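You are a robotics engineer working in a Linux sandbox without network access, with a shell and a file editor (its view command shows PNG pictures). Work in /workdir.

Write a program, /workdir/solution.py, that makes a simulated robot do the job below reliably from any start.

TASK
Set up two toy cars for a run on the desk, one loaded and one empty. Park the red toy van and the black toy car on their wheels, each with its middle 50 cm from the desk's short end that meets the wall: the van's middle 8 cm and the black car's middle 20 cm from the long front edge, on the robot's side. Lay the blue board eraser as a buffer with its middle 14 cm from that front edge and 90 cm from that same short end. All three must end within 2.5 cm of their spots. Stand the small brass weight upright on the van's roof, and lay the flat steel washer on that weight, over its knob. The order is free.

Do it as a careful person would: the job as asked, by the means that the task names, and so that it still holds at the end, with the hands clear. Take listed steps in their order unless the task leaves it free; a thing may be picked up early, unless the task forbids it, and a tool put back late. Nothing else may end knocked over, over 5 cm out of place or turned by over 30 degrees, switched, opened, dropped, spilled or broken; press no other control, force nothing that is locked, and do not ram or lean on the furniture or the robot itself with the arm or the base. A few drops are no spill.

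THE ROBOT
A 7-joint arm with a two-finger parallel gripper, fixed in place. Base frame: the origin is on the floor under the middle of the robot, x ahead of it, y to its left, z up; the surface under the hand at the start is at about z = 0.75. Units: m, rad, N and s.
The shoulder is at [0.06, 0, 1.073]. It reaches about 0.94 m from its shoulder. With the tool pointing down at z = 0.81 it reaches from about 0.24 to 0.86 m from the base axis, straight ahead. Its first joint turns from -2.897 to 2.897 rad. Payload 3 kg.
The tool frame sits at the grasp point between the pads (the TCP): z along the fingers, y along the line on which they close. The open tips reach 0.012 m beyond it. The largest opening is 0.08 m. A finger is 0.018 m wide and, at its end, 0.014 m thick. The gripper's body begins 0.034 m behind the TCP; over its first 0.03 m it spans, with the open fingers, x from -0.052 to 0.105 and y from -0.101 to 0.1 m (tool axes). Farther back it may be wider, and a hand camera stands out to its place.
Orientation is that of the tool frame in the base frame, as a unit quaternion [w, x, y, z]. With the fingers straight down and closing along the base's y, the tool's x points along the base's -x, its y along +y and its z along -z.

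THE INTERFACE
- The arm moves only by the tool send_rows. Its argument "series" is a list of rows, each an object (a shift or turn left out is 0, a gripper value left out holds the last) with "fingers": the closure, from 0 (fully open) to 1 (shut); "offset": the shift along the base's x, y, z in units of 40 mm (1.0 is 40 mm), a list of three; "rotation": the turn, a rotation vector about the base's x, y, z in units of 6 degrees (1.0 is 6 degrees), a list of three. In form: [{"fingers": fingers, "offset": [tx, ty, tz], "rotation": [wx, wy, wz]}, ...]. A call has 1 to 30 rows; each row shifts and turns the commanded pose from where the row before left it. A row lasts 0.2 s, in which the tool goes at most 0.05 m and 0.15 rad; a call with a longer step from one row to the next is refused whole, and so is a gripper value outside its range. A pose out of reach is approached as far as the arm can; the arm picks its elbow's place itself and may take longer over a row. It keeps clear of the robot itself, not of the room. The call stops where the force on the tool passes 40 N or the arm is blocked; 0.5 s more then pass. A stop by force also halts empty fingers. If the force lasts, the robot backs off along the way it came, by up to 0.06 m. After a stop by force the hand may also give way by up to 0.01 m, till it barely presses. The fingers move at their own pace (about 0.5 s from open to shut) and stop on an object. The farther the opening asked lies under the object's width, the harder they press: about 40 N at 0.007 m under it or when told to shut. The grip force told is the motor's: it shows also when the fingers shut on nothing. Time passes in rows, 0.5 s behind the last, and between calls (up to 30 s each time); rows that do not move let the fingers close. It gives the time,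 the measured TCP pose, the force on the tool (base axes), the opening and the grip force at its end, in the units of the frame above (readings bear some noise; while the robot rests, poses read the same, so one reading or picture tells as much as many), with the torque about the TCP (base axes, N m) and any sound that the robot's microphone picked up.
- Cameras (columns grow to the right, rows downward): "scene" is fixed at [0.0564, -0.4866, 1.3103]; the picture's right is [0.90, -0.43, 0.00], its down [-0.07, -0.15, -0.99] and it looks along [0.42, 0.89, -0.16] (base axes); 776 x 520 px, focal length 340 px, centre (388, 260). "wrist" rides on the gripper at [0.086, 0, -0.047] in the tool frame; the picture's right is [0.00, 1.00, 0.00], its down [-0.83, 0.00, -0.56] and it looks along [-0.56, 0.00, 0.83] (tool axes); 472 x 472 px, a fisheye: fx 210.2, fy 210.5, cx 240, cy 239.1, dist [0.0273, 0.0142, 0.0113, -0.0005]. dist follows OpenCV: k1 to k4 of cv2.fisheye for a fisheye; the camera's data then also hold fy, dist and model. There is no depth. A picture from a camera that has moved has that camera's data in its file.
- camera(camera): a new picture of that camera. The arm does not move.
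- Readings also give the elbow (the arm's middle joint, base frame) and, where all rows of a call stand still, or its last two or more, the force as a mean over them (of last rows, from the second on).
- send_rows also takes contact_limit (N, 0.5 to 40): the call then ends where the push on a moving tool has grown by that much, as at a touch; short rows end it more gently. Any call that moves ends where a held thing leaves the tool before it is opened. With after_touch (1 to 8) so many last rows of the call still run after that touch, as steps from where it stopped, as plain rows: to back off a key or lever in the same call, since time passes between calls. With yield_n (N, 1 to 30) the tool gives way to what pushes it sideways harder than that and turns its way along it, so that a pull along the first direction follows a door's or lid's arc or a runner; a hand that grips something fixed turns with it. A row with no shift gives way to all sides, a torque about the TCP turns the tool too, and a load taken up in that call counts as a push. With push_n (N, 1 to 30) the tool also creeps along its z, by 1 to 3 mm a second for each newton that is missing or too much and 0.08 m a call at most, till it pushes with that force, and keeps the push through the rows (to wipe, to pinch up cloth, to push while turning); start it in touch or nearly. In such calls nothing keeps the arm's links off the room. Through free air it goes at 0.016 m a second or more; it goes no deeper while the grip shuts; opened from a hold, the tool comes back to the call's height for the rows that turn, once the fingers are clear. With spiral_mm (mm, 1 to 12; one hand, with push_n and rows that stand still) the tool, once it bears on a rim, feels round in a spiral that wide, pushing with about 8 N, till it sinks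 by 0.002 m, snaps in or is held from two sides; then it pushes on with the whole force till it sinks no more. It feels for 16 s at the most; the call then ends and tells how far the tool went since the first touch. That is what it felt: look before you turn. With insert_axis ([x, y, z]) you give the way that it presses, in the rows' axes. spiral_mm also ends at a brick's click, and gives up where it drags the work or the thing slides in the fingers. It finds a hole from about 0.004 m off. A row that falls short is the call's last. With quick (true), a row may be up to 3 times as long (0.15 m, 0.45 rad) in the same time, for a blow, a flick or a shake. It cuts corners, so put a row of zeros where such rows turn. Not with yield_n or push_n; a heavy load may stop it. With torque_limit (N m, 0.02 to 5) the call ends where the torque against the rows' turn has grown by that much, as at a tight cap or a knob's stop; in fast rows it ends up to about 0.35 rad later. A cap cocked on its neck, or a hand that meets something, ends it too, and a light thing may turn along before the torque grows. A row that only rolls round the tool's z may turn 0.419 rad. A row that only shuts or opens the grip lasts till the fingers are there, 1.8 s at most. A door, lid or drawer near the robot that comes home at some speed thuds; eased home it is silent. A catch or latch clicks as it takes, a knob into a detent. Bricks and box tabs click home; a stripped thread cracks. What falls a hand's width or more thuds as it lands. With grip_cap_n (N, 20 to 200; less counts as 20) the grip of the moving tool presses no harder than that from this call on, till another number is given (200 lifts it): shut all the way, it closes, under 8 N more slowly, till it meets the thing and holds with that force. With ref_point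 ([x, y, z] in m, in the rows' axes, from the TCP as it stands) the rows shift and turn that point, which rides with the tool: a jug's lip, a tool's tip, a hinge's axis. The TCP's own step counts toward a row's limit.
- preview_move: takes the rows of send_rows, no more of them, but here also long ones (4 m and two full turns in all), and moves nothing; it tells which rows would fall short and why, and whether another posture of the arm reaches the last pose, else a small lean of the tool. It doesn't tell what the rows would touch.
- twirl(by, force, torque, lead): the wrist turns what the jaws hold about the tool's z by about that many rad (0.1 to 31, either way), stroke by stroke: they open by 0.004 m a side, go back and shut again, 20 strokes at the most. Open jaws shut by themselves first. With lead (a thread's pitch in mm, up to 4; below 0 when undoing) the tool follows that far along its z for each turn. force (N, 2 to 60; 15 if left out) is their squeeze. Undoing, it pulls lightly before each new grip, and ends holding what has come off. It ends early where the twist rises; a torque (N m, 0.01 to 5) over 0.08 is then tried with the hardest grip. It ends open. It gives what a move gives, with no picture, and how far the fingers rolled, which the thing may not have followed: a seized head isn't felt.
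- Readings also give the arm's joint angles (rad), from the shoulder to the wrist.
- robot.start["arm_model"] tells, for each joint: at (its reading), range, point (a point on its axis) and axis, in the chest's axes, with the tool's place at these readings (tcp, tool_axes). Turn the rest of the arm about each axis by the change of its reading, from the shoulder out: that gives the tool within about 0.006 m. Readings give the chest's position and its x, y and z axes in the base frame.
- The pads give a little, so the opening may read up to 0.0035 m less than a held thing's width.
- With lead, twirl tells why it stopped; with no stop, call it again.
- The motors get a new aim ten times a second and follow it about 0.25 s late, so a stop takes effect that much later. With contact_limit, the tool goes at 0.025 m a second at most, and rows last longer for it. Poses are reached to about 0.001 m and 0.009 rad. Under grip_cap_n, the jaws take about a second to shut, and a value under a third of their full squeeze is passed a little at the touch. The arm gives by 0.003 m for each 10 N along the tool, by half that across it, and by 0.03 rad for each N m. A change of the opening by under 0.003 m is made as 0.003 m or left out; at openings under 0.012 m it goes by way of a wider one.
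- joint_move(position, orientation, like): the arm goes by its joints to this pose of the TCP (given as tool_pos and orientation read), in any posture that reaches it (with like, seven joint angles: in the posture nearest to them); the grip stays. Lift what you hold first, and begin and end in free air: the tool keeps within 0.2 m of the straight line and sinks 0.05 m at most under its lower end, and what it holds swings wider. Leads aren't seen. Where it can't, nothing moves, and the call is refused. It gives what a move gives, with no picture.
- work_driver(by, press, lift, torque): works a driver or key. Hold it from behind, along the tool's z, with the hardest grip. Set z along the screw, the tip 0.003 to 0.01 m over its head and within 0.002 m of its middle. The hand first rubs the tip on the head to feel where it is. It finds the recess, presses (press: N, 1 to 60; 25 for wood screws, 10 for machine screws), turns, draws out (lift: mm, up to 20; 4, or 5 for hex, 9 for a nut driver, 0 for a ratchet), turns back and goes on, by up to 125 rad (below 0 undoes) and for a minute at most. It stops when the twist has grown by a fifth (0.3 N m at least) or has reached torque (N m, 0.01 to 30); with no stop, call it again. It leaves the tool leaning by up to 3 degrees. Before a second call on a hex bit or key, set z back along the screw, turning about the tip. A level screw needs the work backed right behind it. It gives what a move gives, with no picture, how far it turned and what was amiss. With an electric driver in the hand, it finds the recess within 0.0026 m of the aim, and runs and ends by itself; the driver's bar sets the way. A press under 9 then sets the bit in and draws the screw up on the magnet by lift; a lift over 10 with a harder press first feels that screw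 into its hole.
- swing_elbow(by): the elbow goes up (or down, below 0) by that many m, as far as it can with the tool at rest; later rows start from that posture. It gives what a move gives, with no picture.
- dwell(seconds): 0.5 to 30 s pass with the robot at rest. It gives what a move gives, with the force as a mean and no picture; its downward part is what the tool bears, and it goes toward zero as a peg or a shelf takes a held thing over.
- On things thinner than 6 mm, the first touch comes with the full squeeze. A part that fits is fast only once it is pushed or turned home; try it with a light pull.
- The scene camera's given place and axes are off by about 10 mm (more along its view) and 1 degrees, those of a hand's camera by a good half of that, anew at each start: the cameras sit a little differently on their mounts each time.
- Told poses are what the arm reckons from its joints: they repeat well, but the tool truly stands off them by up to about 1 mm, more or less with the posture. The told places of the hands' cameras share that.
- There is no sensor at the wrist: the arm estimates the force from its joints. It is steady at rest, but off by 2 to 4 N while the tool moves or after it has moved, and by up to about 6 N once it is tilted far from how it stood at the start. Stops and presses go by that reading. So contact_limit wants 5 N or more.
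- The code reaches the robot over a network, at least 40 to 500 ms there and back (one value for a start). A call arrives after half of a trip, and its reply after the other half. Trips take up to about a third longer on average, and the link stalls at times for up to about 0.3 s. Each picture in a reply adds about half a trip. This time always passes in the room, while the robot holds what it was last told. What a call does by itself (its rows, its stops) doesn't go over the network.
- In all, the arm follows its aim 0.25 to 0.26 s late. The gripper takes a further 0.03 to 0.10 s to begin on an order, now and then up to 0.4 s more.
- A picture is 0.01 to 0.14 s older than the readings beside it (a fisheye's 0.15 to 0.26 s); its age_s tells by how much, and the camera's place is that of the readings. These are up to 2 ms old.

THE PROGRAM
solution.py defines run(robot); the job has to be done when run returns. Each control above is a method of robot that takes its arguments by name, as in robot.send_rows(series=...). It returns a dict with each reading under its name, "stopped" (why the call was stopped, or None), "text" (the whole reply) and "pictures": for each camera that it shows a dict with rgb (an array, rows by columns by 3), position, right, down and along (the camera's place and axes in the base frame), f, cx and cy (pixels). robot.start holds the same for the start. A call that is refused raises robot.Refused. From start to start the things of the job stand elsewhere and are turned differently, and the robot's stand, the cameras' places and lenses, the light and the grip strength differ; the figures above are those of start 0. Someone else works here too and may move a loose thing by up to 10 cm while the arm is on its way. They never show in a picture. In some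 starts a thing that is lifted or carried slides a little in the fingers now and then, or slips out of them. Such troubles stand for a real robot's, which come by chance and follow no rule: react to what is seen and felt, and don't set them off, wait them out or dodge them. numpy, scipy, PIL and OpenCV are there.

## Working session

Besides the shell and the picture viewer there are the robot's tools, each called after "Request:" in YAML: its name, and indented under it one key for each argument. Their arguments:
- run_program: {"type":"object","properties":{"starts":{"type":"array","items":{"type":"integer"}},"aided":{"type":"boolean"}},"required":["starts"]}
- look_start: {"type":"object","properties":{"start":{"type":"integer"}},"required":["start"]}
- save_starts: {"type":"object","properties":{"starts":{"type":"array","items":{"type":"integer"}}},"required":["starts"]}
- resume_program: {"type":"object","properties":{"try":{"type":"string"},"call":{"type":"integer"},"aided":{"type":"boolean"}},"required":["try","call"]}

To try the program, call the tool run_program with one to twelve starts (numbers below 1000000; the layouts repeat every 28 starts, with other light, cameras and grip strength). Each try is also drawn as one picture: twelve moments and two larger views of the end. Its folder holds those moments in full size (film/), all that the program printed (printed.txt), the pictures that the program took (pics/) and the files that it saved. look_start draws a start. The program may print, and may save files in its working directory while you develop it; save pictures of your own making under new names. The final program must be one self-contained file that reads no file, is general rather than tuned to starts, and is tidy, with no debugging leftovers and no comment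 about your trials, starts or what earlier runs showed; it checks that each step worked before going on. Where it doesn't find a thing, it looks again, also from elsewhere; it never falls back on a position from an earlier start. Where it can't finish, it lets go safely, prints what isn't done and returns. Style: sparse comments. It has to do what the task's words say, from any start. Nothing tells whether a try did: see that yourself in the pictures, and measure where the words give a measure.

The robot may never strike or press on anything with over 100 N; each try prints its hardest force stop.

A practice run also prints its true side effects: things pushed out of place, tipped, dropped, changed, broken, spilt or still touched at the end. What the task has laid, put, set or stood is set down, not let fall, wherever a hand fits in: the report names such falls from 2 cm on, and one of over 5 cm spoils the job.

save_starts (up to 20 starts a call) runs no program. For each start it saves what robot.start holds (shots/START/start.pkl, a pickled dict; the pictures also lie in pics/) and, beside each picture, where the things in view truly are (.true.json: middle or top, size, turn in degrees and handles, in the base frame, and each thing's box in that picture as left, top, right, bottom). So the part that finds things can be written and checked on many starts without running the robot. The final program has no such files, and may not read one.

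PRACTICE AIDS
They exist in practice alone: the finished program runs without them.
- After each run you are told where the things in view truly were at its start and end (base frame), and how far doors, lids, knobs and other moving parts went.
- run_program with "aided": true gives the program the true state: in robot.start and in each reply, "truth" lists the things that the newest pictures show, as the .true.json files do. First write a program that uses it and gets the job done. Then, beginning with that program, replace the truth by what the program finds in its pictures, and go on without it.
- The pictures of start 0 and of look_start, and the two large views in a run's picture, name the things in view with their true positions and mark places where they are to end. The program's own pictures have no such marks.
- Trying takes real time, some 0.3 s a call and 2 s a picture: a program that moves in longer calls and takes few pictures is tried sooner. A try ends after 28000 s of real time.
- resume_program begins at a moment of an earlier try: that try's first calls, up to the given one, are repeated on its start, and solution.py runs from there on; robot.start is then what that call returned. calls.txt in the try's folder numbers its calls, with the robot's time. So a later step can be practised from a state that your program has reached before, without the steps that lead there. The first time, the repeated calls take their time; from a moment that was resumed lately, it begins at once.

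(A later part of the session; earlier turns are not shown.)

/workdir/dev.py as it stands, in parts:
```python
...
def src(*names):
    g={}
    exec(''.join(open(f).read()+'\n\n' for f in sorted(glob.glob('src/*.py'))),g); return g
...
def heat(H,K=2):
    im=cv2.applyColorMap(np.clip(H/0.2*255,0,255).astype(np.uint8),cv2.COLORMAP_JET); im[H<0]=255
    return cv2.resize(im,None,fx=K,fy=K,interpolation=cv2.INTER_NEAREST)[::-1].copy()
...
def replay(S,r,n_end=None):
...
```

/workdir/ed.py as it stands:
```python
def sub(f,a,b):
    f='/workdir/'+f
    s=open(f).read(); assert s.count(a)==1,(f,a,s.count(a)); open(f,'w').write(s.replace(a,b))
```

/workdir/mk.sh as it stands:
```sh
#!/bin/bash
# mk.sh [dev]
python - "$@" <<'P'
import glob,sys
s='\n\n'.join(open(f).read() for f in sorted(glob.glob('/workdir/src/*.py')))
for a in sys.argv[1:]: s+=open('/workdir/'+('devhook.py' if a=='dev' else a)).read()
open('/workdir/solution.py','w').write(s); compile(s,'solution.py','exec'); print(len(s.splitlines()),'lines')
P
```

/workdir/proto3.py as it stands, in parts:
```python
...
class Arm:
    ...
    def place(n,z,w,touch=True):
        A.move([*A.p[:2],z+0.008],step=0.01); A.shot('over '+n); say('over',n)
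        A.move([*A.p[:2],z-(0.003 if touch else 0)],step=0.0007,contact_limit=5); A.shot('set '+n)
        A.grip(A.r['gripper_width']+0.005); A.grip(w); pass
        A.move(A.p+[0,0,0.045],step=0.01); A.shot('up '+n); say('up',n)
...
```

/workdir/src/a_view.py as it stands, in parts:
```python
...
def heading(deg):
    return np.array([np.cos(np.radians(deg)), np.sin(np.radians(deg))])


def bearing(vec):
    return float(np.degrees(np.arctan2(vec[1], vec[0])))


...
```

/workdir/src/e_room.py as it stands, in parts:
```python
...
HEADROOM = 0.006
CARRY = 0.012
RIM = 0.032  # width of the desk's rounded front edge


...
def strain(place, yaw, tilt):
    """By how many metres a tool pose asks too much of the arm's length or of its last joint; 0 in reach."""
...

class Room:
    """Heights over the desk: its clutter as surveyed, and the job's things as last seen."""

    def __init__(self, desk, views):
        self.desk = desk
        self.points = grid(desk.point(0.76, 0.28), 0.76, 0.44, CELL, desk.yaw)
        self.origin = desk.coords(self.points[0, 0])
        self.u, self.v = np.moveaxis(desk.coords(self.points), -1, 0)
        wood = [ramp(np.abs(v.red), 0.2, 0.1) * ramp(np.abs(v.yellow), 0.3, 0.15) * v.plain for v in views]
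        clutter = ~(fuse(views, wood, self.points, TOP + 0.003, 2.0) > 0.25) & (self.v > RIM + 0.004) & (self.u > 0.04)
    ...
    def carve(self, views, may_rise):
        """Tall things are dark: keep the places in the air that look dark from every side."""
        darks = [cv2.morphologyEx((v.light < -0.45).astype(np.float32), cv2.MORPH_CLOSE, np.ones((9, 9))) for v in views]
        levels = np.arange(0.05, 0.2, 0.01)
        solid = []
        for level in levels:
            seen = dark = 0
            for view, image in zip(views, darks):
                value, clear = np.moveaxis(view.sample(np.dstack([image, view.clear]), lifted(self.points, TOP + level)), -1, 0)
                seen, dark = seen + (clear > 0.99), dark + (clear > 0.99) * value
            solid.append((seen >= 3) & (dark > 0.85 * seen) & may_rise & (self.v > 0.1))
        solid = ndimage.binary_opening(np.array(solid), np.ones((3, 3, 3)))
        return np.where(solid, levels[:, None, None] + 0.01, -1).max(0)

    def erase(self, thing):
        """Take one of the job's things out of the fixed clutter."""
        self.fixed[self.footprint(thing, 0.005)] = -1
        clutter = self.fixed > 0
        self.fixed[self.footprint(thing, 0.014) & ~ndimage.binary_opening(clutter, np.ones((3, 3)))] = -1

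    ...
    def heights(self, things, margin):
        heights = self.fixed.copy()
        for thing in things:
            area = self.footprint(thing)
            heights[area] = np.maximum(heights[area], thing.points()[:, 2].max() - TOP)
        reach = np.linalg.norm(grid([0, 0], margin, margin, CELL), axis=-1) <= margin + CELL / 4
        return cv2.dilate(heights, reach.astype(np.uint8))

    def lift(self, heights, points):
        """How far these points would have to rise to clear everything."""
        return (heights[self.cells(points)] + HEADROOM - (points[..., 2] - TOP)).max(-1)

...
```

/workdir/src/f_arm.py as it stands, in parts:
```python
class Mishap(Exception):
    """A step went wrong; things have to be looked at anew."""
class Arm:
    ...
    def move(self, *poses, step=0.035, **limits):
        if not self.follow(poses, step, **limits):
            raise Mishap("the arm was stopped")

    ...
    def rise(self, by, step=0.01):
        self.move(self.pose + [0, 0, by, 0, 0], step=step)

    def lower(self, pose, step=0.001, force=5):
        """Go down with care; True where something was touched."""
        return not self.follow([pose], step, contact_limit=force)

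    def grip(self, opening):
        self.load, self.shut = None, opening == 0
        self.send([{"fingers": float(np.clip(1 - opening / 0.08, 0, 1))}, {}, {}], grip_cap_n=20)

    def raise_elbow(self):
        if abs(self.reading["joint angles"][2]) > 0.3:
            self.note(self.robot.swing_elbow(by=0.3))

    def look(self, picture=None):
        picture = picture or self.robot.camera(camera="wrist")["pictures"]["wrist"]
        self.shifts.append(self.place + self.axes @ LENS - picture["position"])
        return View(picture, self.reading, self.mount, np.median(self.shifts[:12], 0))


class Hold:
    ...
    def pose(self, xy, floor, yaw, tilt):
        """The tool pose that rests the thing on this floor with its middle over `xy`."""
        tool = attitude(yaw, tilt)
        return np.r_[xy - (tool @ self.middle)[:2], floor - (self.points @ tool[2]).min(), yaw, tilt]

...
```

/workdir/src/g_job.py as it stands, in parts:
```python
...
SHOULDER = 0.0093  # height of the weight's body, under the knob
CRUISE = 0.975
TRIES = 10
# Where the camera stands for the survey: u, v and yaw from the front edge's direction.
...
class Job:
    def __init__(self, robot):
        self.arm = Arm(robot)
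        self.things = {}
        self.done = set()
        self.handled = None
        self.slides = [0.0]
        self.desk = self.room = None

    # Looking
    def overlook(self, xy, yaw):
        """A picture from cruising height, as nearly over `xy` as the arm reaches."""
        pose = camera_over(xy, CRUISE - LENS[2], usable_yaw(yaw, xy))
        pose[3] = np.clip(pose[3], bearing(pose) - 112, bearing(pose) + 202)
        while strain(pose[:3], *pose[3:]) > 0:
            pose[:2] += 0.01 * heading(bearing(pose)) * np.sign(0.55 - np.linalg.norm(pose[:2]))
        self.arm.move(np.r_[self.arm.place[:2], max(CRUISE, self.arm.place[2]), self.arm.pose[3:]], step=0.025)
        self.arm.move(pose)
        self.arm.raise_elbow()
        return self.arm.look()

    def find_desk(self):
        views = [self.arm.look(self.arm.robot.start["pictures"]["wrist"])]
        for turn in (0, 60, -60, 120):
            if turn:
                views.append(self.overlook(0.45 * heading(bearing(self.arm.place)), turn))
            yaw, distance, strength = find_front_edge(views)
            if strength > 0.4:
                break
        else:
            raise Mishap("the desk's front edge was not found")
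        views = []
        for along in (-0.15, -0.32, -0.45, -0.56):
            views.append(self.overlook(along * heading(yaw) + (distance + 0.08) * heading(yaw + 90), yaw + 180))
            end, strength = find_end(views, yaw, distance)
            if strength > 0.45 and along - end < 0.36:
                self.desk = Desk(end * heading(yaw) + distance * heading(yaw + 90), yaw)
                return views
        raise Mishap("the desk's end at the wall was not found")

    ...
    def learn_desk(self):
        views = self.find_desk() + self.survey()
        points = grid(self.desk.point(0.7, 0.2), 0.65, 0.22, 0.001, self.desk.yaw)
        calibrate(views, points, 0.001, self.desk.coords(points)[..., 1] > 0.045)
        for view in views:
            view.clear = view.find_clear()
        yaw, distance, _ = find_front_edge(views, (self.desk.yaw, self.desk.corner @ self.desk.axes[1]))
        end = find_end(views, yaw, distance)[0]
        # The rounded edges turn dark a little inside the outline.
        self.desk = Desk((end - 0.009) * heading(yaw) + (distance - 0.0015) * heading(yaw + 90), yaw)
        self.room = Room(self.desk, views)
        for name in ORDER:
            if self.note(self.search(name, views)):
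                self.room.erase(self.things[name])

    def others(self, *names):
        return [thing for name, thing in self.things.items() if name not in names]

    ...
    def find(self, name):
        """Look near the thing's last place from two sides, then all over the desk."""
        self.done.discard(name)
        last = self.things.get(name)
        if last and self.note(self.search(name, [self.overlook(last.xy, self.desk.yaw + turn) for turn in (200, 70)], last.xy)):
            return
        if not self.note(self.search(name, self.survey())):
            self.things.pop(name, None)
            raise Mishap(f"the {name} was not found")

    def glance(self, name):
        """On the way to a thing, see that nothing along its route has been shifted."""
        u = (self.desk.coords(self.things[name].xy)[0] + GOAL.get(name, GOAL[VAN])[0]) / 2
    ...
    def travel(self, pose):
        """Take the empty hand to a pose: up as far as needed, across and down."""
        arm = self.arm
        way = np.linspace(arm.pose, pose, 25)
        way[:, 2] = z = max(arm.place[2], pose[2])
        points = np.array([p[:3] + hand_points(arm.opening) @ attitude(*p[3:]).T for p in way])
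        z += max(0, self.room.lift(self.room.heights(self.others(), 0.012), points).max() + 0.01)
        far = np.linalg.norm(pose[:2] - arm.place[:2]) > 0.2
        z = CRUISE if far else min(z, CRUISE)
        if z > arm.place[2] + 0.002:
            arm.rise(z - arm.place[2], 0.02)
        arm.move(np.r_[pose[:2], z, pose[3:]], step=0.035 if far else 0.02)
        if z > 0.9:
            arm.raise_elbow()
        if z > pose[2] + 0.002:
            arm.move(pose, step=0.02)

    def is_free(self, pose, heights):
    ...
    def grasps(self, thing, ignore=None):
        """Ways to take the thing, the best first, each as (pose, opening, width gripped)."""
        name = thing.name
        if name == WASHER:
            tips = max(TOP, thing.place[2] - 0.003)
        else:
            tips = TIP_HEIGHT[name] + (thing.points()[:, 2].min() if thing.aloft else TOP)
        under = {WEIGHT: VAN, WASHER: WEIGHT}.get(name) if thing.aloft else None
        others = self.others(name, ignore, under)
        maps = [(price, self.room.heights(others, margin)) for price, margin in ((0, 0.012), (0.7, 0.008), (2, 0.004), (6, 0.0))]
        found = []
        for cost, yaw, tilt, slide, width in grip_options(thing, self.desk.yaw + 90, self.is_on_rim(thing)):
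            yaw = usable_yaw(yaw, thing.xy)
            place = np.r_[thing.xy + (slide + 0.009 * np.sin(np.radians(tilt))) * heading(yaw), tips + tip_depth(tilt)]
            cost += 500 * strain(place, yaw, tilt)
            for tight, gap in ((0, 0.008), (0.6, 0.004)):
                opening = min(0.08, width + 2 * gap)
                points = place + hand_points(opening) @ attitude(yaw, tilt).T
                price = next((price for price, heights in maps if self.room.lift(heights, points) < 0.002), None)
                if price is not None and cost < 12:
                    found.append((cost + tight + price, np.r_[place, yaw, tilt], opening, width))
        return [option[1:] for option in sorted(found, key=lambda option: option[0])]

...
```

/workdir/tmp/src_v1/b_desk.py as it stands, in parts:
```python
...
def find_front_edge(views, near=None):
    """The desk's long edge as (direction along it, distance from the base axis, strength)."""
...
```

```bash
cd /workdir && sed -n 270,530p src/g_job.py; cat dev.py ed.py devhook.py show.sh
```

```text
    def pick(self, thing):
        arm, name = self.arm, thing.name
        pose, opening, width = self.best_grasp(thing)
        height = thing.points()[:, 2].max() - (pose[2] - tip_depth(pose[4]))
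        self.travel(pose + [0, 0, height + 0.016, 0, 0])
        if name != WASHER and not thing.aloft and not self.is_still(thing, arm.look()):
            raise Mishap(f"the {name} has moved")
        self.handled = name
        self.done.discard(name)
        arm.grip(opening)
        arm.settle(pose + [0, 0, height + 0.006, 0, 0])
        # A washer on the desk is so flat that the tips have to feel for the top.
        feel = pose[2] - tip_depth(pose[4]) < TOP + 0.001
        touched = arm.lower(pose - [0, 0, 0.004, 0, 0], 0.0005) if feel else arm.lower(pose, 0.004, 7)
        if touched and arm.place[2] > pose[2] + 0.002:
            raise Mishap("the fingers landed on something")
        if feel:
            arm.rise(0.0004)
        arm.grip(0)
        if not 0.65 * width < arm.opening < width + 0.002:
            raise Mishap(f"the fingers did not get the {name}")
        arm.load = arm.opening
        return Hold(thing, arm.pose, arm.opening)

    def route(self, hold, start, end):
        return self.room.route(self.beside(hold.name), hold.body(), start, end, hold.name in (VAN, CAR))

    def carry(self, hold, end):
        arm = self.arm
        poses = self.route(hold, arm.pose, end)
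        try:
            arm.move(poses[0], step=0.006)
            arm.move(*poses[1:], step=0.01)
        finally:
            self.note(hold.below(arm.pose))

    def set_down(self, hold, pose):
        """Lower what is held till it is felt to rest, and let go; a washer pressed on its rim would flip."""
        arm = self.arm
        floor = TOP + (0.001 if hold.name == WASHER else -0.003)
        arm.settle(np.r_[pose[:2], arm.place[2], pose[3:]], 0.001)
        arm.lower(np.r_[pose[:2], hold.pose(pose[:2], floor, *pose[3:])[2:]])
        self.release(hold, SIZE[hold.name][2] + 0.015)

    def release(self, hold, rise):
        """Ease the grip, then open clear of the thing's full width: a soft one springs back."""
        arm = self.arm
        arm.grip(arm.opening + 0.006)
        arm.grip(hold.width + 0.012)
        arm.rise(rise, 0.008)
        arm.grip(0.08)

    def let_go(self):
        """Set down whatever the fingers still hold, and take the hand up out of the way."""
        arm = self.arm
        arm.load = None
        if arm.shut and arm.opening > 0.003:
            arm.lower(np.r_[arm.place[:2], TOP + tip_depth(arm.tilt), arm.pose[3:]], 0.0015)
            arm.grip(1.4 * arm.opening + 0.01)
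        arm.follow([np.r_[arm.place[:2], max(arm.place[2], TOP + 0.075), arm.pose[3:]]], 0.01)
        arm.grip(0.08)

    # The steps of the job

    def at_goal(self, name):
        u, v, yaw = GOAL[name]
        return standing(name, self.desk.point(u, v), self.desk.yaw + yaw)

    def is_placed(self, thing, within=0.012):
        if thing.name in GOAL:
            return thing.distance(self.at_goal(thing.name)) < within
        van, weight = self.things.get(VAN), self.things.get(WEIGHT)
        if not van or not weight or thing.lean > 14:
            return False
        off = np.abs((thing.xy - van.xy) @ van.axes[:2, :2] - [ROOF, 0])
        if thing.name == WEIGHT:
            return all(off < [0.008, 0.0035])
        level = TOP + SIZE[VAN][2] + SHOULDER + 0.002
        return all(off < [0.012, 0.007]) and thing.distance(weight) < 0.004 and abs(thing.place[2] - level) < 0.003

    def check(self, name, within=0.012):
        """Look closely at a thing and note whether it is where it belongs."""
        self.done.discard(name)
        thing = self.examine(name)
        if self.is_placed(thing, within):
            self.done |= {name, WEIGHT} if name == WASHER else {name}
        return thing

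    def destination(self, hold, start):
        """The tool pose that rests what was taken at `start` where it belongs."""
        name, tilt = hold.name, start[4]
        if name in GOAL:
            goal = self.at_goal(name)
            turns = wrap(goal.yaw - hold.below(start).yaw) + 180 * np.arange(-2, 3)
            backward = (name == VAN) * 100 * np.array([0, 1, 0, 1, 0])
            costs = np.abs(turns) + backward + [1e5 * strain(goal.place, start[3] + turn, tilt) for turn in turns]
            return hold.pose(goal.xy, TOP, start[3] + turns[costs.argmin()], tilt)
        van, roof = self.things[VAN], TOP + SIZE[VAN][2]
        yaw = wrap(van.yaw + 90, self.desk.yaw + 90, 180)
        if name == WEIGHT:
            return hold.pose(van.xy + ROOF * heading(van.yaw), roof, yaw, tilt)
        # The roof falls toward the rear, and the knob leans with it.
        return hold.pose(self.things[WEIGHT].xy - 0.0004 * heading(van.yaw), roof + SIZE[WEIGHT][2] + 0.003, yaw, tilt)

    def crowding(self, thing):
        """Another thing that leaves the fingers no room to take this one."""
        if self.grasps(thing):
            return None
        return next((other for other in self.beside(thing.name) if self.grasps(thing, other.name)), None)

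    def in_the_way(self, thing):
        """Another thing on this one's goal or in the lane to it, and that lane as a row of things."""
        room, name = self.room, thing.name
        start, _, width = self.best_grasp(thing)
        hold = Hold(thing, start, width)
        poses = self.route(hold, start, self.destination(hold, start))
        lane = [hold.below(pose) for pose in poses[::2]]
        for other in self.beside(name):
            if other.name not in self.done:
                on_goal = name in GOAL and (room.footprint(self.at_goal(name), 0.024) & room.footprint(other)).any()
                if on_goal or other.name != WASHER and self.is_flown_over(other, hold, start, poses):
                    return other, lane
        return None, lane

    def is_flown_over(self, other, hold, start, poses):
        area = self.room.footprint(other)
        high = [pose for pose in poses if pose[2] > start[2] + CARRY + 0.004]
        return any(area[self.room.cells(pose[:3] + hold.points @ attitude(*pose[3:]).T)].any() for pose in high)

    def spare_pose(self, hold, lane):
        """The tool pose for the nearest bare place off the lane; a lying weight is turned upright in it."""
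        room, arm, name = self.room, self.arm, hold.name
        lying = name == WEIGHT and hold.axes[0, 2] > 0.8
        tilt = 52.0 if lying else arm.tilt
        if name in GOAL:
            step = 90 if name == ERASER else 180
            yaws = arm.yaw + wrap(self.desk.yaw - hold.below(arm.pose).yaw) + np.arange(-360, 361, step)
        else:
            yaws = self.desk.yaw + np.array([0, 90, 135, 180] if lying else [90])
        taken = self.beside(name) + [self.at_goal(key) for key in GOAL] + list(lane)
        tight, roomy = (room.heights(taken, margin) for margin in (0.016, 0.032))
        places = grid(self.desk.point(0.7, 0.15), 0.5, 0.11, 0.01, self.desk.yaw).reshape(-1, 2)
        options = []
        for yaw in yaws:
            pose = hold.pose(np.zeros(2), TOP, yaw, tilt)
            tcp = pose[:3] + lifted(places, 0.0)
            points = tcp[:, None] + hold.body(0.008) @ attitude(yaw, tilt).T
            inside = self.desk.coords(points[:, :len(hold.points)])[..., 1].min(1)
            price = np.linalg.norm(places - arm.place[:2], axis=1) + abs(yaw - arm.yaw) / 2000 + 0.06 * (room.lift(roomy, points) > 0)
            price += 3 * np.maximum(0.07 - inside, 0) * (name != ERASER)
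            price[(room.lift(tight, points) > 0) | (inside < RIM + 0.006) | (strain(tcp, yaw, tilt) > 0)] = np.inf
            options.append((price.min(), np.r_[tcp[price.argmin()], yaw, tilt]))
        price, pose = min(options, key=lambda option: option[0])
        if price == np.inf:
            raise Mishap(f"there is no free place for the {name}")
        return pose

    def put_aside(self, hold, lane=()):
        pose = self.spare_pose(hold, lane)
        self.carry(hold, pose)
        if abs(pose[4] - self.arm.tilt) > 5:
            self.arm.move(pose + [0, 0, CARRY, 0, 0])
        self.set_down(hold, pose)

    def thread(self, pose):
        """Lower the washer round the knob; where it lands on the knob instead, try a little to each side."""
        arm = self.arm
        for shift in [np.zeros(2)] + [0.0012 * heading(pose[3] + turn) for turn in (0, 180, 90, 270)]:
            aim = pose + np.r_[shift, 0, 0, 0]
            arm.lower(aim, 0.002)
            arm.settle(aim, 0.0004)
            arm.lower(aim - [0, 0, 0.009, 0, 0], 0.0007)
            if arm.place[2] < aim[2] - 0.007:
                return True
            arm.rise(aim[2] - arm.place[2], 0.002)
        return False

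    def crown_weight(self, hold, pose):
        """Lower the washer over the knob, unless it has slid in the fingers or the weight has gone."""
        arm = self.arm
        self.done.discard(WEIGHT)
        self.carry(hold, pose)
        view = arm.look()
        # A slide that reads the same after a fresh grip is the camera's error.
        self.slides.append(hold.slide(view))
        slid = np.abs(np.subtract(self.slides[:-1], self.slides[-1])).min() > 0.0014
        if slid or not shows_brass([view], self.things[WEIGHT], -0.001) or not self.thread(pose):
            return self.put_aside(hold)
        self.things[WASHER] = standing(WASHER, self.things[WEIGHT].xy, 0, TOP + SIZE[VAN][2] + SHOULDER)
        self.release(hold, 0.018)

    def advance(self, name):
        """One try at bringing a thing to where it belongs."""
        if name in self.things and not self.things[name].aloft:
            self.glance(name)
        thing = self.check(name)
        if name in self.done:
            return
        if blocker := self.crowding(thing):
            return self.put_aside(self.pick(self.examine(blocker.name)))
        if thing.lean > 14 or name == WASHER and (thing.place[2] > TOP + 0.003 or self.is_on_rim(thing)):
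            return self.put_aside(self.pick(thing))
        if not BEARERS.get(name, set()) <= self.done:
            return
        blocker, lane = self.in_the_way(thing)
        if blocker:
            return self.put_aside(self.pick(self.examine(blocker.name)), lane)
        hold = self.pick(thing)
        pose = self.destination(hold, self.arm.pose)
        if name == WASHER:
            return self.crown_weight(hold, pose)
        self.carry(hold, pose)
        self.set_down(hold, pose)

    def next_step(self, tries):
        """A washer up on the van hides the weight, so it goes first; else each thing waits for what bears it."""
        if WASHER in self.riders(VAN) and WASHER not in self.done and tries[WASHER] < TRIES:
            return WASHER
        return next((name for name in ORDER if name not in self.done and tries[name] < TRIES
                     and BEARERS.get(name, set()) <= self.done), None)

    def attempt(self, step, name, *args):
        try:
            step(name, *args)
        except (Mishap, self.arm.robot.Refused) as trouble:
            print(f"{name}: {trouble}")
            self.let_go()

    def work(self):
        tries = dict.fromkeys(ORDER, 0)
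        while self.next_step(tries):
            while name := self.next_step(tries):
                tries[name] += 1
                self.attempt(self.advance, name)
                if self.handled:
                    self.attempt(self.check, self.handled)
                    self.handled = None
            for name in (ERASER, CAR, VAN, WASHER):
                if name in self.done:
                    self.done.discard(WEIGHT if name == WASHER else name)
                    self.attempt(self.check, name, 0.018)


def run(robot):
    job = Job(robot)
    try:
        job.learn_desk()
        job.work()
    except Exception as trouble:
        print(f"Stopped: {trouble}")
    job.let_go()
    job.arm.follow([np.r_[job.arm.place[:2], CRUISE, job.arm.pose[3:]]], 0.025)
    left = [name for name in ORDER if name not in job.done]
    print("Not done: " + ", ".join(left) if left else "Done.")
import pickle,cv2,numpy as np,glob
def load(r): return pickle.load(open(glob.glob(f'runs/{r}*/log.pkl')[0],'rb'))
def proj(p,X):
    d=(np.asarray(X,float)-p['position'])@np.array([p['right'],p['down'],p['along']]).T
    r=np.hypot(d[...,0],d[...,1]);t=np.arctan2(r,d[...,2]);k=p['dist'];t2=t*t
    s=t*(1+t2*(k[0]+t2*(k[1]+t2*(k[2]+t2*k[3]))))/np.maximum(r,1e-9)
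    return np.stack([p['cx']+p['f']*s*d[...,0],p['cy']+p['fy']*s*d[...,1]],-1)
def crop(im,c,h,n=300): return cv2.resize(cv2.getRectSubPix(np.ascontiguousarray(im[:,:,::-1]),(2*h,2*h),(float(c[0]),float(c[1]))),(n,n),interpolation=cv2.INTER_CUBIC)
def sheet(ims,k,f='tmp/w.png'):
    ims=list(ims)
    while len(ims)%k: ims.append(np.zeros_like(ims[0]))
    cv2.imwrite(f,np.vstack([np.hstack(ims[i:i+k]) for i in range(0,len(ims),k)]))
def deskframe(e):
    D=e['all']['oak desk']; a=np.radians(D['yaw']);v=np.array([np.cos(a),np.sin(a)]);u=np.array([np.sin(a),-np.cos(a)])
    return np.array(D['centre'][:2])-v*D['size'][0]/2-u*D['size'][1]/2,u,v
def src(*names):
    g={}
    exec(''.join(open(f).read()+'\n\n' for f in sorted(glob.glob('src/*.py'))),g); return g
def mkview(S,e,m): return S['View'](e['pic'],dict(tool_pos=e['pos'],orientation=e['quat'],gripper_width=e['w']),m,e.get('shift',np.zeros(3)))
import os
def runs(pat='00[589]*'):
    for d in sorted(glob.glob('runs/'+pat)):
        r=os.path.basename(d); f=glob.glob(f'tmp/mount_{r}.pkl') or glob.glob(f'tmp/mount_{r[:3]}.pkl')
        if os.path.exists(d+'/log.pkl') and f:
            L=pickle.load(open(d+'/log.pkl','rb'))
            from scipy.spatial.transform import Rotation
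            sh=np.median([e['pos']+Rotation.from_quat(np.roll(e['quat'],-1)).apply([0.0857,0,-0.0467])-e['pic']['position'] for e in L[:13]],0)
            for e in L: e['shift']=sh
            yield r,L,pickle.load(open(f[0],'rb'))
NAMES={'red van':'red toy van','black car':'black toy car','eraser':'board eraser','brass weight':'twenty gram weight','washer':'washer'}
np.set_printoptions(suppress=True,precision=2,linewidth=200)
def overlay(S,v,things,h=None,n=300,cue=None):
    c=v.project(things[0].place)
    if h is None: h=int(max(np.abs(v.project(p)-c).max() for _,p in things[0].parts())*1.35)+3
    src=v.rgb if cue is None else np.dstack([cue*255]*3)
    im=crop(np.clip(src,0,255).astype(np.uint8),c,h,n)
    for t,col in zip(things,((0,255,0),(255,0,255),(255,255,0))):
        for _,p in t.parts():
            q=cv2.convexHull(v.project(p))[:,0]; q=((q-c+h-0.5+0.5)*n/(2*h)-0.5)
            for a,b in zip(q,np.roll(q,1,0)):
                for s in np.arange(0,1,8/max(8,np.linalg.norm(a-b))): cv2.circle(im,tuple(int(x) for x in a+(b-a)*s),1,col,-1)
    return im
def truthing(S,n,T): return S['standing'](n,T['centre'][:2],T['yaw'],T['foot_top_z'][0] if T['foot_top_z'][0]>0.76 else 0.75)
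def devruns(pat):
    for d in sorted(glob.glob('runs/'+pat)):
        if os.path.exists(d+'/dev.pkl'):
            D=pickle.load(open(d+'/dev.pkl','rb'))
            for e in D['log']: e['shift']=D['shift']
            yield os.path.basename(d),D
def heat(H,K=2):
    im=cv2.applyColorMap(np.clip(H/0.2*255,0,255).astype(np.uint8),cv2.COLORMAP_JET); im[H<0]=255
    return cv2.resize(im,None,fx=K,fy=K,interpolation=cv2.INTER_NEAREST)[::-1].copy()
def surveys(pat='0*'):
    for r,L,m in runs('009*'):
        c,u,v=deskframe(L[0]); yield r,[e for e in L if e['tag']=='survey'],m,c
    for r,D in devruns(pat): yield r,[e for e in D['log'] if e['tag'].startswith('learn')],D['mount'],D['desk'][0]
import json
def cleanrun(S,r):
    "pictures of a run without the dev hook: list of (call, picture, reading)"
    from scipy.spatial.transform import Rotation
    fs=sorted(glob.glob('runs/%s/pics/*wrist.png'%r),key=lambda f:int(os.path.basename(f).split('_')[0]))
    calls=[0]+[int(l.split()[0]) for l in open('runs/%s/calls.txt'%r) if l.strip().endswith('camera')]
    M=np.array([[0,1,0],[-0.829,0,-0.5592],[-0.5592,0,0.829]]).T
    out=[]
    for c,f in zip(calls,fs):
        p=json.load(open(f[:-3]+'json')); p={k:np.array(v) if isinstance(v,list) else v for k,v in p.items()}; p['rgb']=cv2.imread(f)[:,:,::-1]
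        R=Rotation.from_matrix(np.array([p['right'],p['down'],p['along']]).T@M.T)
        out.append((c,p,dict(tool_pos=p['position']-R.apply(S['LENS']),orientation=np.roll(R.as_quat(),1),gripper_width=0.08)))
    return out
def replay(S,r,n_end=None):
    "a Job after learn_desk, fed with the pictures of a run"
    P=cleanrun(S,r); job=S['Job'].__new__(S['Job']); job.things={}; job.done=set(); job.room=None; mount=np.zeros(6); it=iter(P[1:])
    mk=lambda e: S['View'](e[1],e[2],mount,np.zeros(3))
    class A: pass
    job.arm=A(); job.arm.place=P[0][2]['tool_pos']; job.arm.robot=A(); job.arm.robot.start={'pictures':{'wrist':None}}; job.arm.look=lambda p=None: mk(P[0])
    job.seen=[]
    def over(*a): job.seen.append(mk(next(it))); return job.seen[-1]
    job.overlook=over; job.learn_desk(); job.P=P; job.mk=mk; job.mount=mount
    return job
def sub(f,a,b):
    f='/workdir/'+f
    s=open(f).read(); assert s.count(a)==1,(f,a,s.count(a)); open(f,'w').write(s.replace(a,b))


import sys as _sys, pickle as _pickle, traceback as _tb, time as _time
_real_run = run
_NAMES = {'red van':'red toy van','black car':'black toy car','eraser':'board eraser','brass weight':'twenty gram weight','washer':'washer'}
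class _Spy:
    def __init__(s, robot):
        s._r = robot; s.start = robot.start; s.Refused = robot.Refused; s.log = []; s.T = {}; s.last = robot.start; s.n = 0; s.job = None; s.maxf = 0
        for t in robot.start.get('truth', []): s.T[t['name']] = t
    def __getattr__(s, k):
        f = getattr(s._r, k)
        def g(**kw):
            r = f(**kw); s.n += 1
            for t in r.get('truth', []): s.T[t['name']] = t
            if k == 'camera':
                st = [x.name for x in _tb.extract_stack() if x.name in _TR]
                a = s.job.arm
                s.log.append(dict(tag='/'.join(st[-3:]), pic=r['pictures']['wrist'], truth=r.get('truth', []), all=dict(s.T), pos=s.last['tool_pos'], quat=s.last['orientation'], w=s.last['gripper_width'], yaw=a.yaw, tilt=a.tilt, call=s.n, t=s.last['time_s']))
            elif 'tool_pos' in r:
                s.last = r
                if r['stopped'] and 'as much as was asked' not in r['stopped']: print('      stop#%d' % s.n, r['stopped'][:90], r['tool_pos'], r['wrist_force'], r['gripper_width'])
                elif r['stopped']: print('      touch#%d' % s.n, [x.name for x in _tb.extract_stack() if x.name in _TR][-1:], 'z%.1f' % ((r['tool_pos'][2] - TOP) * 1000), r['wrist_force'])
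                if 'out of reach' in r['text'] and k == 'send_rows': print('      REACH#%d' % s.n, r['tool_pos'], r['joint angles'])
                for key in r:
                    if 'sound' in key or 'hear' in key: print('      SOUND#%d' % s.n, r[key])
            return r
        return g
_TR = 'learn_desk survey find examine sight pick carry set_down release put_aside park load_van crown_weight thread let_go right recheck glance'.split()
def _fmt(x):
    if isinstance(x, Thing):
        s = '%s(%.4f %.4f %.4f y%.0f l%.0f s%.2f)' % (x.name, *x.place, x.yaw, x.lean, x.score)
        T = _spy.T.get(_NAMES[x.name])
        if T: s += '[err %s y%.0f tl%d]' % (np.round((x.place - T['centre']) * 1000, 1), wrap(x.yaw - T['yaw']) * (x.name not in ROUND), T['tilt'])
        return s
    if isinstance(x, np.ndarray): return np.array2string(x, precision=4, suppress_small=True) if x.size < 7 else ''
    if isinstance(x, (list, tuple)): return '' if len(x) and isinstance(x[0], View) else '(' + ' '.join(map(_fmt, x[:3])) + ')'
    if isinstance(x, View): return ''
    if isinstance(x, Hold): return x.name
    return '%.4g' % x if isinstance(x, float) else str(x)
def _trace(k):
    f = getattr(Job, k)
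    def g(self, *a, **kw):
        _spy.job = self; n = _spy.n
        try: r = f(self, *a, **kw)
        except Exception as e:
            print('  #%d-%d %s %s RAISED %r' % (n, _spy.n, k, _fmt(a[0]) if a else '', e)); raise
        r2 = r
        if isinstance(r, Hold): r2 = r.middle
        if k == 'is_still' and r or k == 'search' and r and len(a) > 2 and np.linalg.norm(r.xy - a[2]) < 0.015: return r
        print('  #%d-%d t%.0f p%d %s %s -> %s | %s w%.4f' % (n, _spy.n, _spy.last['time_s'], len(_spy.log), k, (a[0].name if isinstance(a[0], (Thing, Hold)) else _fmt(a[0])) if a else '', _fmt(r2), _fmt(self.arm.pose) if k in ('pick', 'carry', 'release') else '', self.arm.opening), '%.0fN' % self.arm.reading['finger_force'] if k in ('pick', 'carry') else '')
        return r
    setattr(Job, k, g)
for _k in 'learn_desk search find sight pick carry release put_aside is_still'.split():
    if hasattr(Job, _k): _trace(_k)
_seat = Hold.slide
def _s2(self, view):
    r = _seat(self, view); T = _spy.T.get('washer'); print('      slide %.1f mid' % (r * 1000), np.round(self.middle * 1000, 1), T and np.round((T['centre'] - view.tcp) @ view.tool * 1000, 1)); return r
Hold.slide = _s2
_lg = Job.let_go
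def _l2(self):
    if _sys.exc_info()[0] not in (None, Mishap): print(_tb.format_exc())
    _lg(self)
Job.let_go = _l2
_wk = Job.work
def _w2(self):
    try: _wk(self)
    except Exception: print('  ' + _tb.format_exc().replace('\n', '\n  ')); raise
Job.work = _w2
_route = Room.route
def _r2(self, *a):
    W = _route(self, *a); uv = self.desk.coords(W[:, :2]); w = W - [0, 0, a[2][2], 0, 0]
    if 'in_the_way' in [x.name for x in _tb.extract_stack()]: return W
    print('      route', ' '.join('(%.2f %.2f h%.0f y%.0f)' % (*uv[i], w[i, 2] * 1000, w[i, 3]) for i in np.linspace(0, len(w) - 1, 7).astype(int)), 'maxlift %.0f n%d' % (w[:, 2].max() * 1000, (w[:, 2] > CARRY + 0.004).sum())); return W
Room.route = _r2
def run(robot):
    global _spy
    _spy = _Spy(robot); o = _sys.stdout; _sys.stdout = open('out.txt', 'w'); t = _time.process_time()
    try: _real_run(_spy)
    except Exception: print(_tb.format_exc())
    finally:
        j = _spy.job
        _sys.stdout.close(); _sys.stdout = o
        if j is not None and j.desk is not None:
            _pickle.dump(dict(log=_spy.log, mount=j.arm.mount, shift=np.median(j.arm.shifts[:12], 0), desk=(j.desk.corner, j.desk.yaw), fixed=j.room and j.room.fixed), open('dev.pkl', 'wb'))
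        L = open('out.txt').read().splitlines()
        print(' / '.join(l for l in L if not l.startswith(' '))[-300:], 't%.0f calls %d pics %d cpu %.0f' % (_spy.last['time_s'], _spy.n, len(_spy.log), _time.process_time() - t))
#!/bin/bash
grep -v "route\|release\|touch#\|carry.*None\|search.*err \[ *-\?[0-3]\.\|search eraser\|put_aside\|slide -\?0\.\|sight.*err \[ *-\?[01]\.[0-9]* *-\?[01]\.[0-9]* *-\?[012]\.[0-9 ]*\] y-\?[0-2] tl[0-9]\]\|pick.*N$" "$@" | sed 's/ |  w0.0[78][0-9]* *$//' | cut -c1-175
```

```bash
cd /workdir && python - <<'P'
from ed import sub
sub('src/e_room.py','''        solid = ndimage.binary_opening(np.array(solid), np.ones((3, 3, 3)))
        return np.where(solid, levels[:, None, None] + 0.01, -1).max(0)
''','''        labels, _ = ndimage.label(ndimage.binary_opening(np.array(solid), np.ones((3, 3, 3))))
        # A small patch afloat is only where dark things line up.
        real = np.bincount(labels.ravel()) >= 150
        real[labels[0]] = True
        return np.where(real[labels] & (labels > 0), levels[:, None, None] + 0.01, -1).max(0)
''')
sub('src/e_room.py','''class Room:
''','''def overreaches(start, end):
    """Whether the straight way between two poses asks more of the arm than its ends do."""
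    strains = [strain(pose[:3], *pose[3:]) for pose in np.linspace(start, end, 25)]
    return max(strains) > max(strains[0], strains[-1]) + 0.001


class Room:
''')
sub('src/e_room.py','''CARRY = 0.012
''','''CARRY = 0.012
CRUISE = 0.975
''')
sub('src/g_job.py','''CRUISE = 0.975
''','')
sub('src/f_arm.py','''    def lower(self''','''    def cruise(self, pose):
        """Go up and over to a high pose, drawing in first where a turn would overreach."""
        self.move(np.r_[self.place[:2], max(CRUISE, self.place[2]), self.pose[3:]], step=0.022)
        if overreaches(self.pose, pose):
            self.move(*(np.r_[0.55 * heading(bearing(end)), pose[2], end[3:]] for end in (self.pose, pose)))
        self.move(pose)
        self.raise_elbow()

    def lower(self''')
sub('src/g_job.py','''        self.arm.move(np.r_[self.arm.place[:2], max(CRUISE, self.arm.place[2]), self.arm.pose[3:]], step=0.025)
        self.arm.move(pose)
        self.arm.raise_elbow()
        return self.arm.look()
''','''        self.arm.cruise(pose)
        return self.arm.look()
''')
sub('src/g_job.py','''            if strength > 0.4:
                break
        else:
            raise''','''            if strength > 0.7:
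                break
        if strength < 0.4:
            raise''')
sub('src/g_job.py','''find_front_edge(views, (self.desk.yaw, self.desk.corner @ self.desk.axes[1]))''','''find_front_edge(views, find_front_edge(views))''')
sub('src/g_job.py','''            raise Mishap(f"the {name} was not found")
''','''            raise Mishap(f"the {name} was not found")
        if not last:
            self.room.erase(self.things[name])
''')
sub('src/g_job.py','''        z += max(0, self.room.lift(self.room.heights(self.others(), 0.012), points).max() + 0.01)
        far = np.linalg.norm(pose[:2] - arm.place[:2]) > 0.2
        z = CRUISE if far else min(z, CRUISE)
        if z > arm.place[2] + 0.002:
            arm.rise(z - arm.place[2], 0.02)
        arm.move(np.r_[pose[:2], z, pose[3:]], step=0.035 if far else 0.02)
        if z > 0.9:
            arm.raise_elbow()
        if z > pose[2] + 0.002:
            arm.move(pose, step=0.02)
''','''        z += max(0, self.room.lift(self.room.heights(self.others(), 0.012), points).max() + 0.01)
        if z > CRUISE - 0.01 or np.linalg.norm(pose[:2] - arm.place[:2]) > 0.2 or overreaches(way[0], way[-1]):
            arm.cruise(np.r_[pose[:2], CRUISE, pose[3:]])
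        else:
            arm.move(np.r_[arm.place[:2], z, arm.pose[3:]], np.r_[pose[:2], z, pose[3:]], step=0.02)
        if abs(arm.place[2] - pose[2]) > 0.002:
            arm.move(pose, step=0.02)
''')
P
grep -n "def travel" -A16 src/g_job.py
```

```text
166:    def travel(self, pose):
167-        """Take the empty hand to a pose: up as far as needed, across and down."""
168-        arm = self.arm
169-        way = np.linspace(arm.pose, pose, 25)
170-        way[:, 2] = z = max(arm.place[2], pose[2])
171-        points = np.array([p[:3] + hand_points(arm.opening) @ attitude(*p[3:]).T for p in way])
172-        z += max(0, self.room.lift(self.room.heights(self.others(), 0.012), points).max() + 0.01)
173-        if z > CRUISE - 0.01 or np.linalg.norm(pose[:2] - arm.place[:2]) > 0.2 or overreaches(way[0], way[-1]):
174-            arm.cruise(np.r_[pose[:2], CRUISE, pose[3:]])
175-        else:
176-            arm.move(np.r_[arm.place[:2], z, arm.pose[3:]], np.r_[pose[:2], z, pose[3:]], step=0.02)
177-        if abs(arm.place[2] - pose[2]) > 0.002:
178-            arm.move(pose, step=0.02)
179-
180-    def is_free(self, pose, heights):
181-        points = pose[:3] + hand_points(0.08) @ attitude(*pose[3:]).T
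182-        return strain(pose[:3], *pose[3:]) == 0 and self.room.lift(heights, points) < 0
```

```bash
cd /workdir && python - <<'P'
from ed import sub
sub('src/g_job.py','''        if z > CRUISE - 0.01 or np''','''        if z > 0.9 or np''')
sub('src/g_job.py','''            arm.move(np.r_[arm.place[:2], z, arm.pose[3:]], np.r_[pose[:2], z, pose[3:]], step=0.02)
''','''            if z > arm.place[2] + 0.002:
                arm.rise(z - arm.place[2], 0.02)
            arm.move(np.r_[pose[:2], z, pose[3:]], step=0.02)
''')
sub('src/g_job.py','''        self.slides = [0.0]
''','''        self.slides = [0.0]
        self.misses = []
''')
sub('src/g_job.py','''            cost += 500 * strain(place, yaw, tilt)
''','''            cost += 500 * strain(place, yaw, tilt)
            missed = sum(np.linalg.norm(place - old[:3]) < 0.03 and abs(yaw - old[3]) + abs(tilt - old[4]) < 8 for old in self.misses)
''')
sub('src/g_job.py','''found.append((cost + tight + price, ''','''found.append((cost + tight + price + missed, ''')
sub('src/g_job.py','''        self.done.discard(name)
        arm.grip(opening)
''','''        self.done.discard(name)
        self.misses.append(pose)
        arm.grip(opening)
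''')
sub('src/g_job.py','''        arm.load = arm.opening
        return Hold''','''        self.misses.pop()
        arm.load = arm.opening
        return Hold''')
P
cat tmp/cv.py | head -40; cat tmp/prep.py | head -40; ls runs | tail -30
```

```text
import sys; sys.path.insert(0,'.')
from dev import *
S=src(); globals().update({k:v for k,v in S.items() if k[0]!='_' and k not in ('np','cv2')})
D={**pickle.load(open('tmp/prep0.pkl','rb')),**pickle.load(open('tmp/prep1.pkl','rb'))}
op=ndimage.binary_opening; keep=[]
def spy(a,s):
    r=op(a,s)
    if r.ndim==3: keep.append(r)
    return r
ndimage.binary_opening=spy
for r in sorted(D)[int(sys.argv[1])::2]:
    d=D[r]; P=cleanrun(S,r); views=[View(e[1],e[2],d['mount'],np.zeros(3)) for e in P[1:1+d['n']]]; desk=Desk(*d['desk'])
    room=Room(desk,views); lab,n=ndimage.label(keep[-1]); s=''
    for k in range(1,n+1):
        z,i,j=np.nonzero(lab==k); u,v=room.u[i,j].mean(),room.v[i,j].mean()
        if v<0.5 and u<1.45: s+=' (%.2f %.2f n%d z%d-%d)'%(u,v,len(z),z.min()+5,z.max()+5)
    print(r[4:],s,flush=True)
import sys; sys.path.insert(0,'.')
from dev import *
S=src()
rs=[os.path.basename(d) for d in sorted(glob.glob('runs/01[3-7]*')+glob.glob('runs/02[156]*'))]
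out={}
for r in rs[int(sys.argv[1])::2]:
    try: job=replay(S,r)
    except Exception as e: print(r,repr(e)); continue
    c0=S['find_front_edge']([job.mk(job.P[0])]); c1=S['find_front_edge'](job.seen)
    out[r]=dict(mount=job.mount,n=len(job.seen),desk=(job.desk.corner,job.desk.yaw),things={n:(t.place,t.yaw,t.score) for n,t in job.things.items()})
    print(r,len(job.seen),'c0 %.1f %.3f %.2f'%c0,'all %.1f %.3f %.2f'%c1,'fine %.2f'%job.desk.yaw,' '.join('%s %.2f'%(n[:3],t.score) for n,t in job.things.items()),flush=True)
pickle.dump(out,open('tmp/prep%s.pkl'%sys.argv[1],'wb'))
016_start23
017_start11
017_start17
017_start23
018_start17
019_start17
020_start5
021_start29
021_start47
021_start50
022_start5
023_start5
024_start17
025_start30
025_start31
025_start34
025_start38
025_start44
025_start52
025_start53
025_start56
026_start11208
026_start14009
026_start16811
026_start19612
026_start22413
026_start25214
026_start2804
026_start5605
026_start8407
```

```bash
cd /workdir && python - <<'P'
import sys,time; sys.path.insert(0,'.')
from dev import *
S=src()
t=time.process_time()
job=replay(S,'026_start2804')
print(time.process_time()-t, job.desk.corner, job.desk.yaw, {n:(t.place,round(t.score,2)) for n,t in job.things.items()})
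cv2.imwrite('tmp/w.png',heat(job.room.fixed))
P
./mk.sh dev
```

```text
24.807692323999998 [-0.16  0.73] -45.15 {'red van': (array([0.63, 0.22, 0.76]), 0.52), 'eraser': (array([0.52, 0.32, 0.76]), 0.68), 'black car': (array([0.79, 0.32, 0.76]), 0.61), 'brass weight': (array([0.41, 0.3 , 0.76]), 0.73), 'washer': (array([0.61, 0.02, 0.75]), 0.69)}
1395 lines
```

Request:
run_program:
  starts: [16811]
  aided: true

```text
start 16811: the program ran to its end; ended at 476 s after 227 calls; force stops 0; side effects: none; picture: runs/027_start16811/film.png
truly, at the start (base frame, m): red toy van middle [0.599, 0.153, 0.764], turned 45.0 degrees; oak desk middle [0.787, 0.384, 0.375], turned 45.0 degrees; black toy car middle [0.827, 0.353, 0.762], turned -17.0 degrees; board eraser middle [0.403, 0.379, 0.764], turned 45.0 degrees; twenty gram weight middle [0.414, 0.266, 0.758], turned -94.0 degrees; washer middle [0.637, 0.061, 0.751], turned -157.0 degrees; microphone head middle [0.575, 0.511, 0.87], turned to -0.0 degrees (shut 0.0, open 35.0); kit leaflet middle [0.478, 0.633, 0.751], its own corners [[0.489, 0.543, 0.75], [0.567, 0.614, 0.751], [0.468, 0.724, 0.75], [0.39, 0.653, 0.75]], 100% lying open
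truly, at the end (base frame, m): red toy van middle [0.285, 0.465, 0.764], turned -46.0 degrees; oak desk middle [0.787, 0.384, 0.375], turned 45.0 degrees; black toy car middle [0.37, 0.551, 0.762], turned -46.0 degrees; board eraser middle [0.605, 0.231, 0.764], turned 50.0 degrees; twenty gram weight middle [0.277, 0.475, 0.782], turned -94.0 degrees; washer middle [0.277, 0.477, 0.785], turned -154.0 degrees; black car front right wheel middle [0.379, 0.527, 0.756], turned to 0.0 degrees (shut 0.0, open 360.0); microphone head middle [0.575, 0.511, 0.87], turned to -0.0 degrees (shut 0.0, open 35.0); kit leaflet middle [0.478, 0.633, 0.751], its own corners [[0.489, 0.543, 0.75], [0.567, 0.614, 0.751], [0.468, 0.724, 0.75], [0.39, 0.653, 0.75]], 100% lying open; desk microphone middle [0.575, 0.511, 0.8], turned 45.0 degrees; phone home key middle [0.468, 0.751, 0.761], slid to -0.0 (shut 0.0, open 0.002); open bead bag middle [0.335, 0.853, 0.759]; top right desk drawer middle [0.508, 0.444, 0.614], slid to 0.0 (shut 0.0, open 0.4); pen middle [0.524, 0.781, 0.765], turned 48.0 degrees; top left desk drawer middle [0.201, 0.751, 0.614], slid to 0.0 (shut 0.0, open 0.4)
truly, parts that move: microphone head turns from 0 (shut) to 35 (open) degrees: -0 at the start, -0 to -0 on the way, -0 at the end; top left desk drawer slides from 0 (shut) to 400 (open) mm: 0 at the start, 0 to 0 on the way, 0 at the end; microphone mute key slides from 0 (shut) to 2 (open) mm: -0 at the start, -0 to -0 on the way, -0 at the end; phone home key slides from 0 (shut) to 2 (open) mm: -0 at the start, -0 to -0 on the way, -0 at the end; monitor screen turns from 0 (shut) to 15 (open) degrees: -0 at the start, -0 to -0 on the way, -0 at the end; top right desk drawer slides from 0 (shut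) to 400 (open) mm: 0 at the start, 0 to 0 on the way, 0 at the end; red van front left wheel turns from 0 (shut) to 360 (open) degrees: 0 at the start, -8.3 to 26.3 on the way, 21.7 at the end; red van rear left wheel turns from 0 (shut) to 360 (open) degrees: 0 at the start, -6.1 to 23.8 on the way, 23.8 at the end
Done. t476 calls 227 pics 44 cpu 48
```

```bash
cd /workdir && ./show.sh runs/027_start16811/out.txt; grep -c REACH runs/027_start16811/out.txt
```

```text
  #0-45 t65 p14 learn_desk  -> None
  #77-77 t161 p19 search black car -> None
  #77-84 t174 p21 find black car -> None
Done.
0
```

View /workdir/runs/027_start16811/film.png

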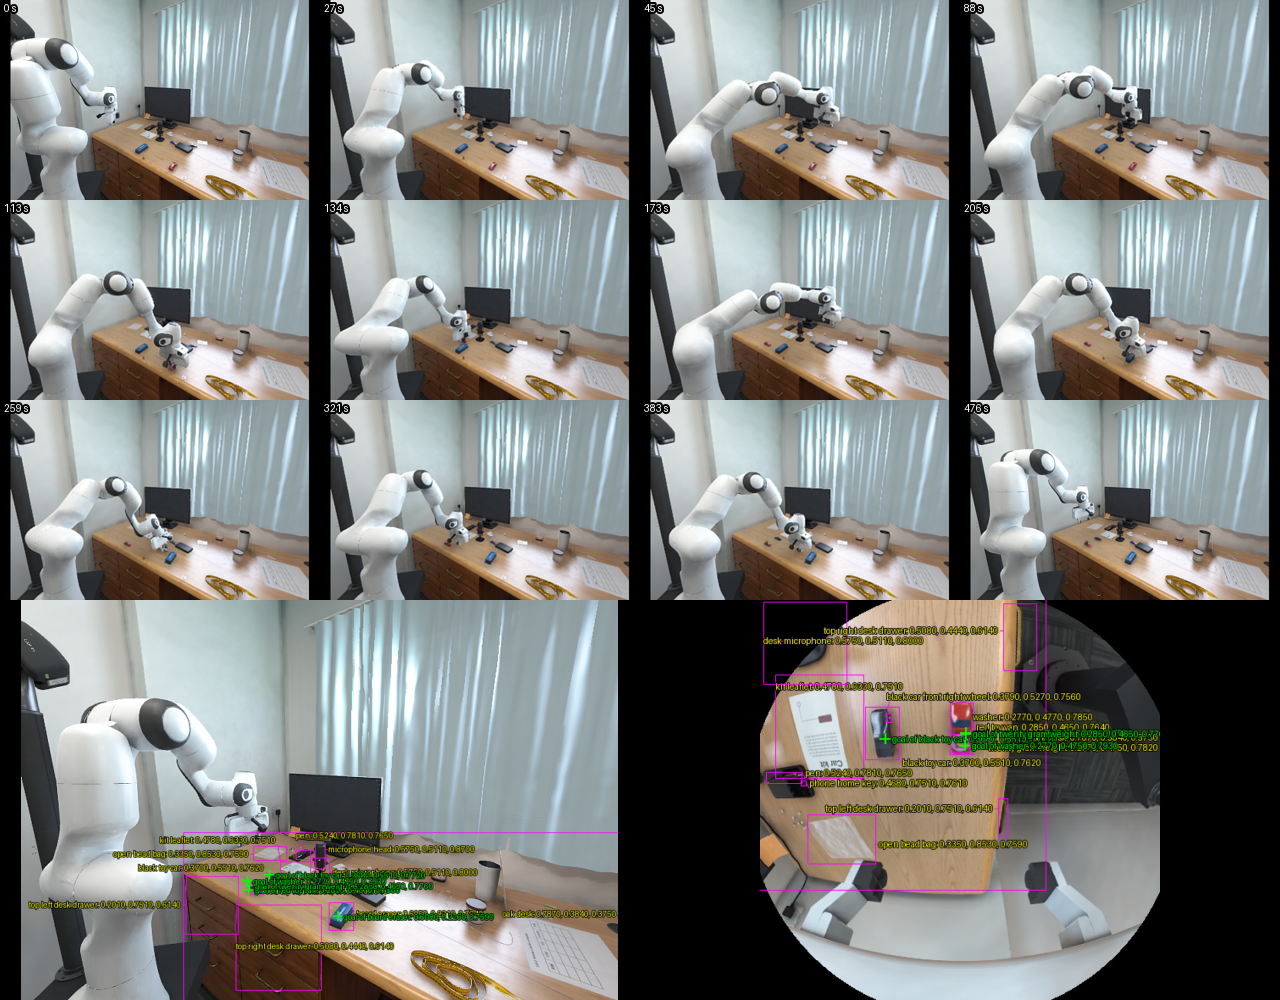

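```bash
cd /workdir && ./mk.sh && cp solution.py good_028.py && awk 'length>135' solution.py | wc -l && python - <<'P'
L=[15,17,18,20,21,23,26,27,11,10,19,22]
print([28*(1000+37*i)+l for i,l in enumerate(L)])
P
```

```text
1309 lines
1
[28015, 29053, 30090, 31128, 32165, 33203, 34242, 35279, 36299, 37334, 38379, 39418]
```

```bash
cd /workdir && awk 'length>130 {print FILENAME": "length": "$0}' src/*.py
```

```text
src/g_job.py: 133:             ways += [(5 + tilt / 30, thing.yaw + turn, tilt, 0.0, SIZE[thing.name][0]) for turn in (90, 270) for tilt in (0.0, 30.0)]
src/g_job.py: 138:         yaws = bearing(thing.axes[:, 2]) + np.array([0, 180, -20, 160, 20, 200]) if thing.lean > 15 else square + np.arange(-180, 180, 15)
src/g_job.py: 133:         return [thing.name for thing in self.others(name) if name == VAN and thing.aloft and is_over(self.things.get(VAN), thing.xy)]
src/g_job.py: 134:             missed = sum(np.linalg.norm(place - old[:3]) < 0.03 and abs(yaw - old[3]) + abs(tilt - old[4]) < 8 for old in self.misses)
src/g_job.py: 134:             price = np.linalg.norm(places - arm.place[:2], axis=1) + abs(yaw - arm.yaw) / 2000 + 0.06 * (room.lift(roomy, points) > 0)
```

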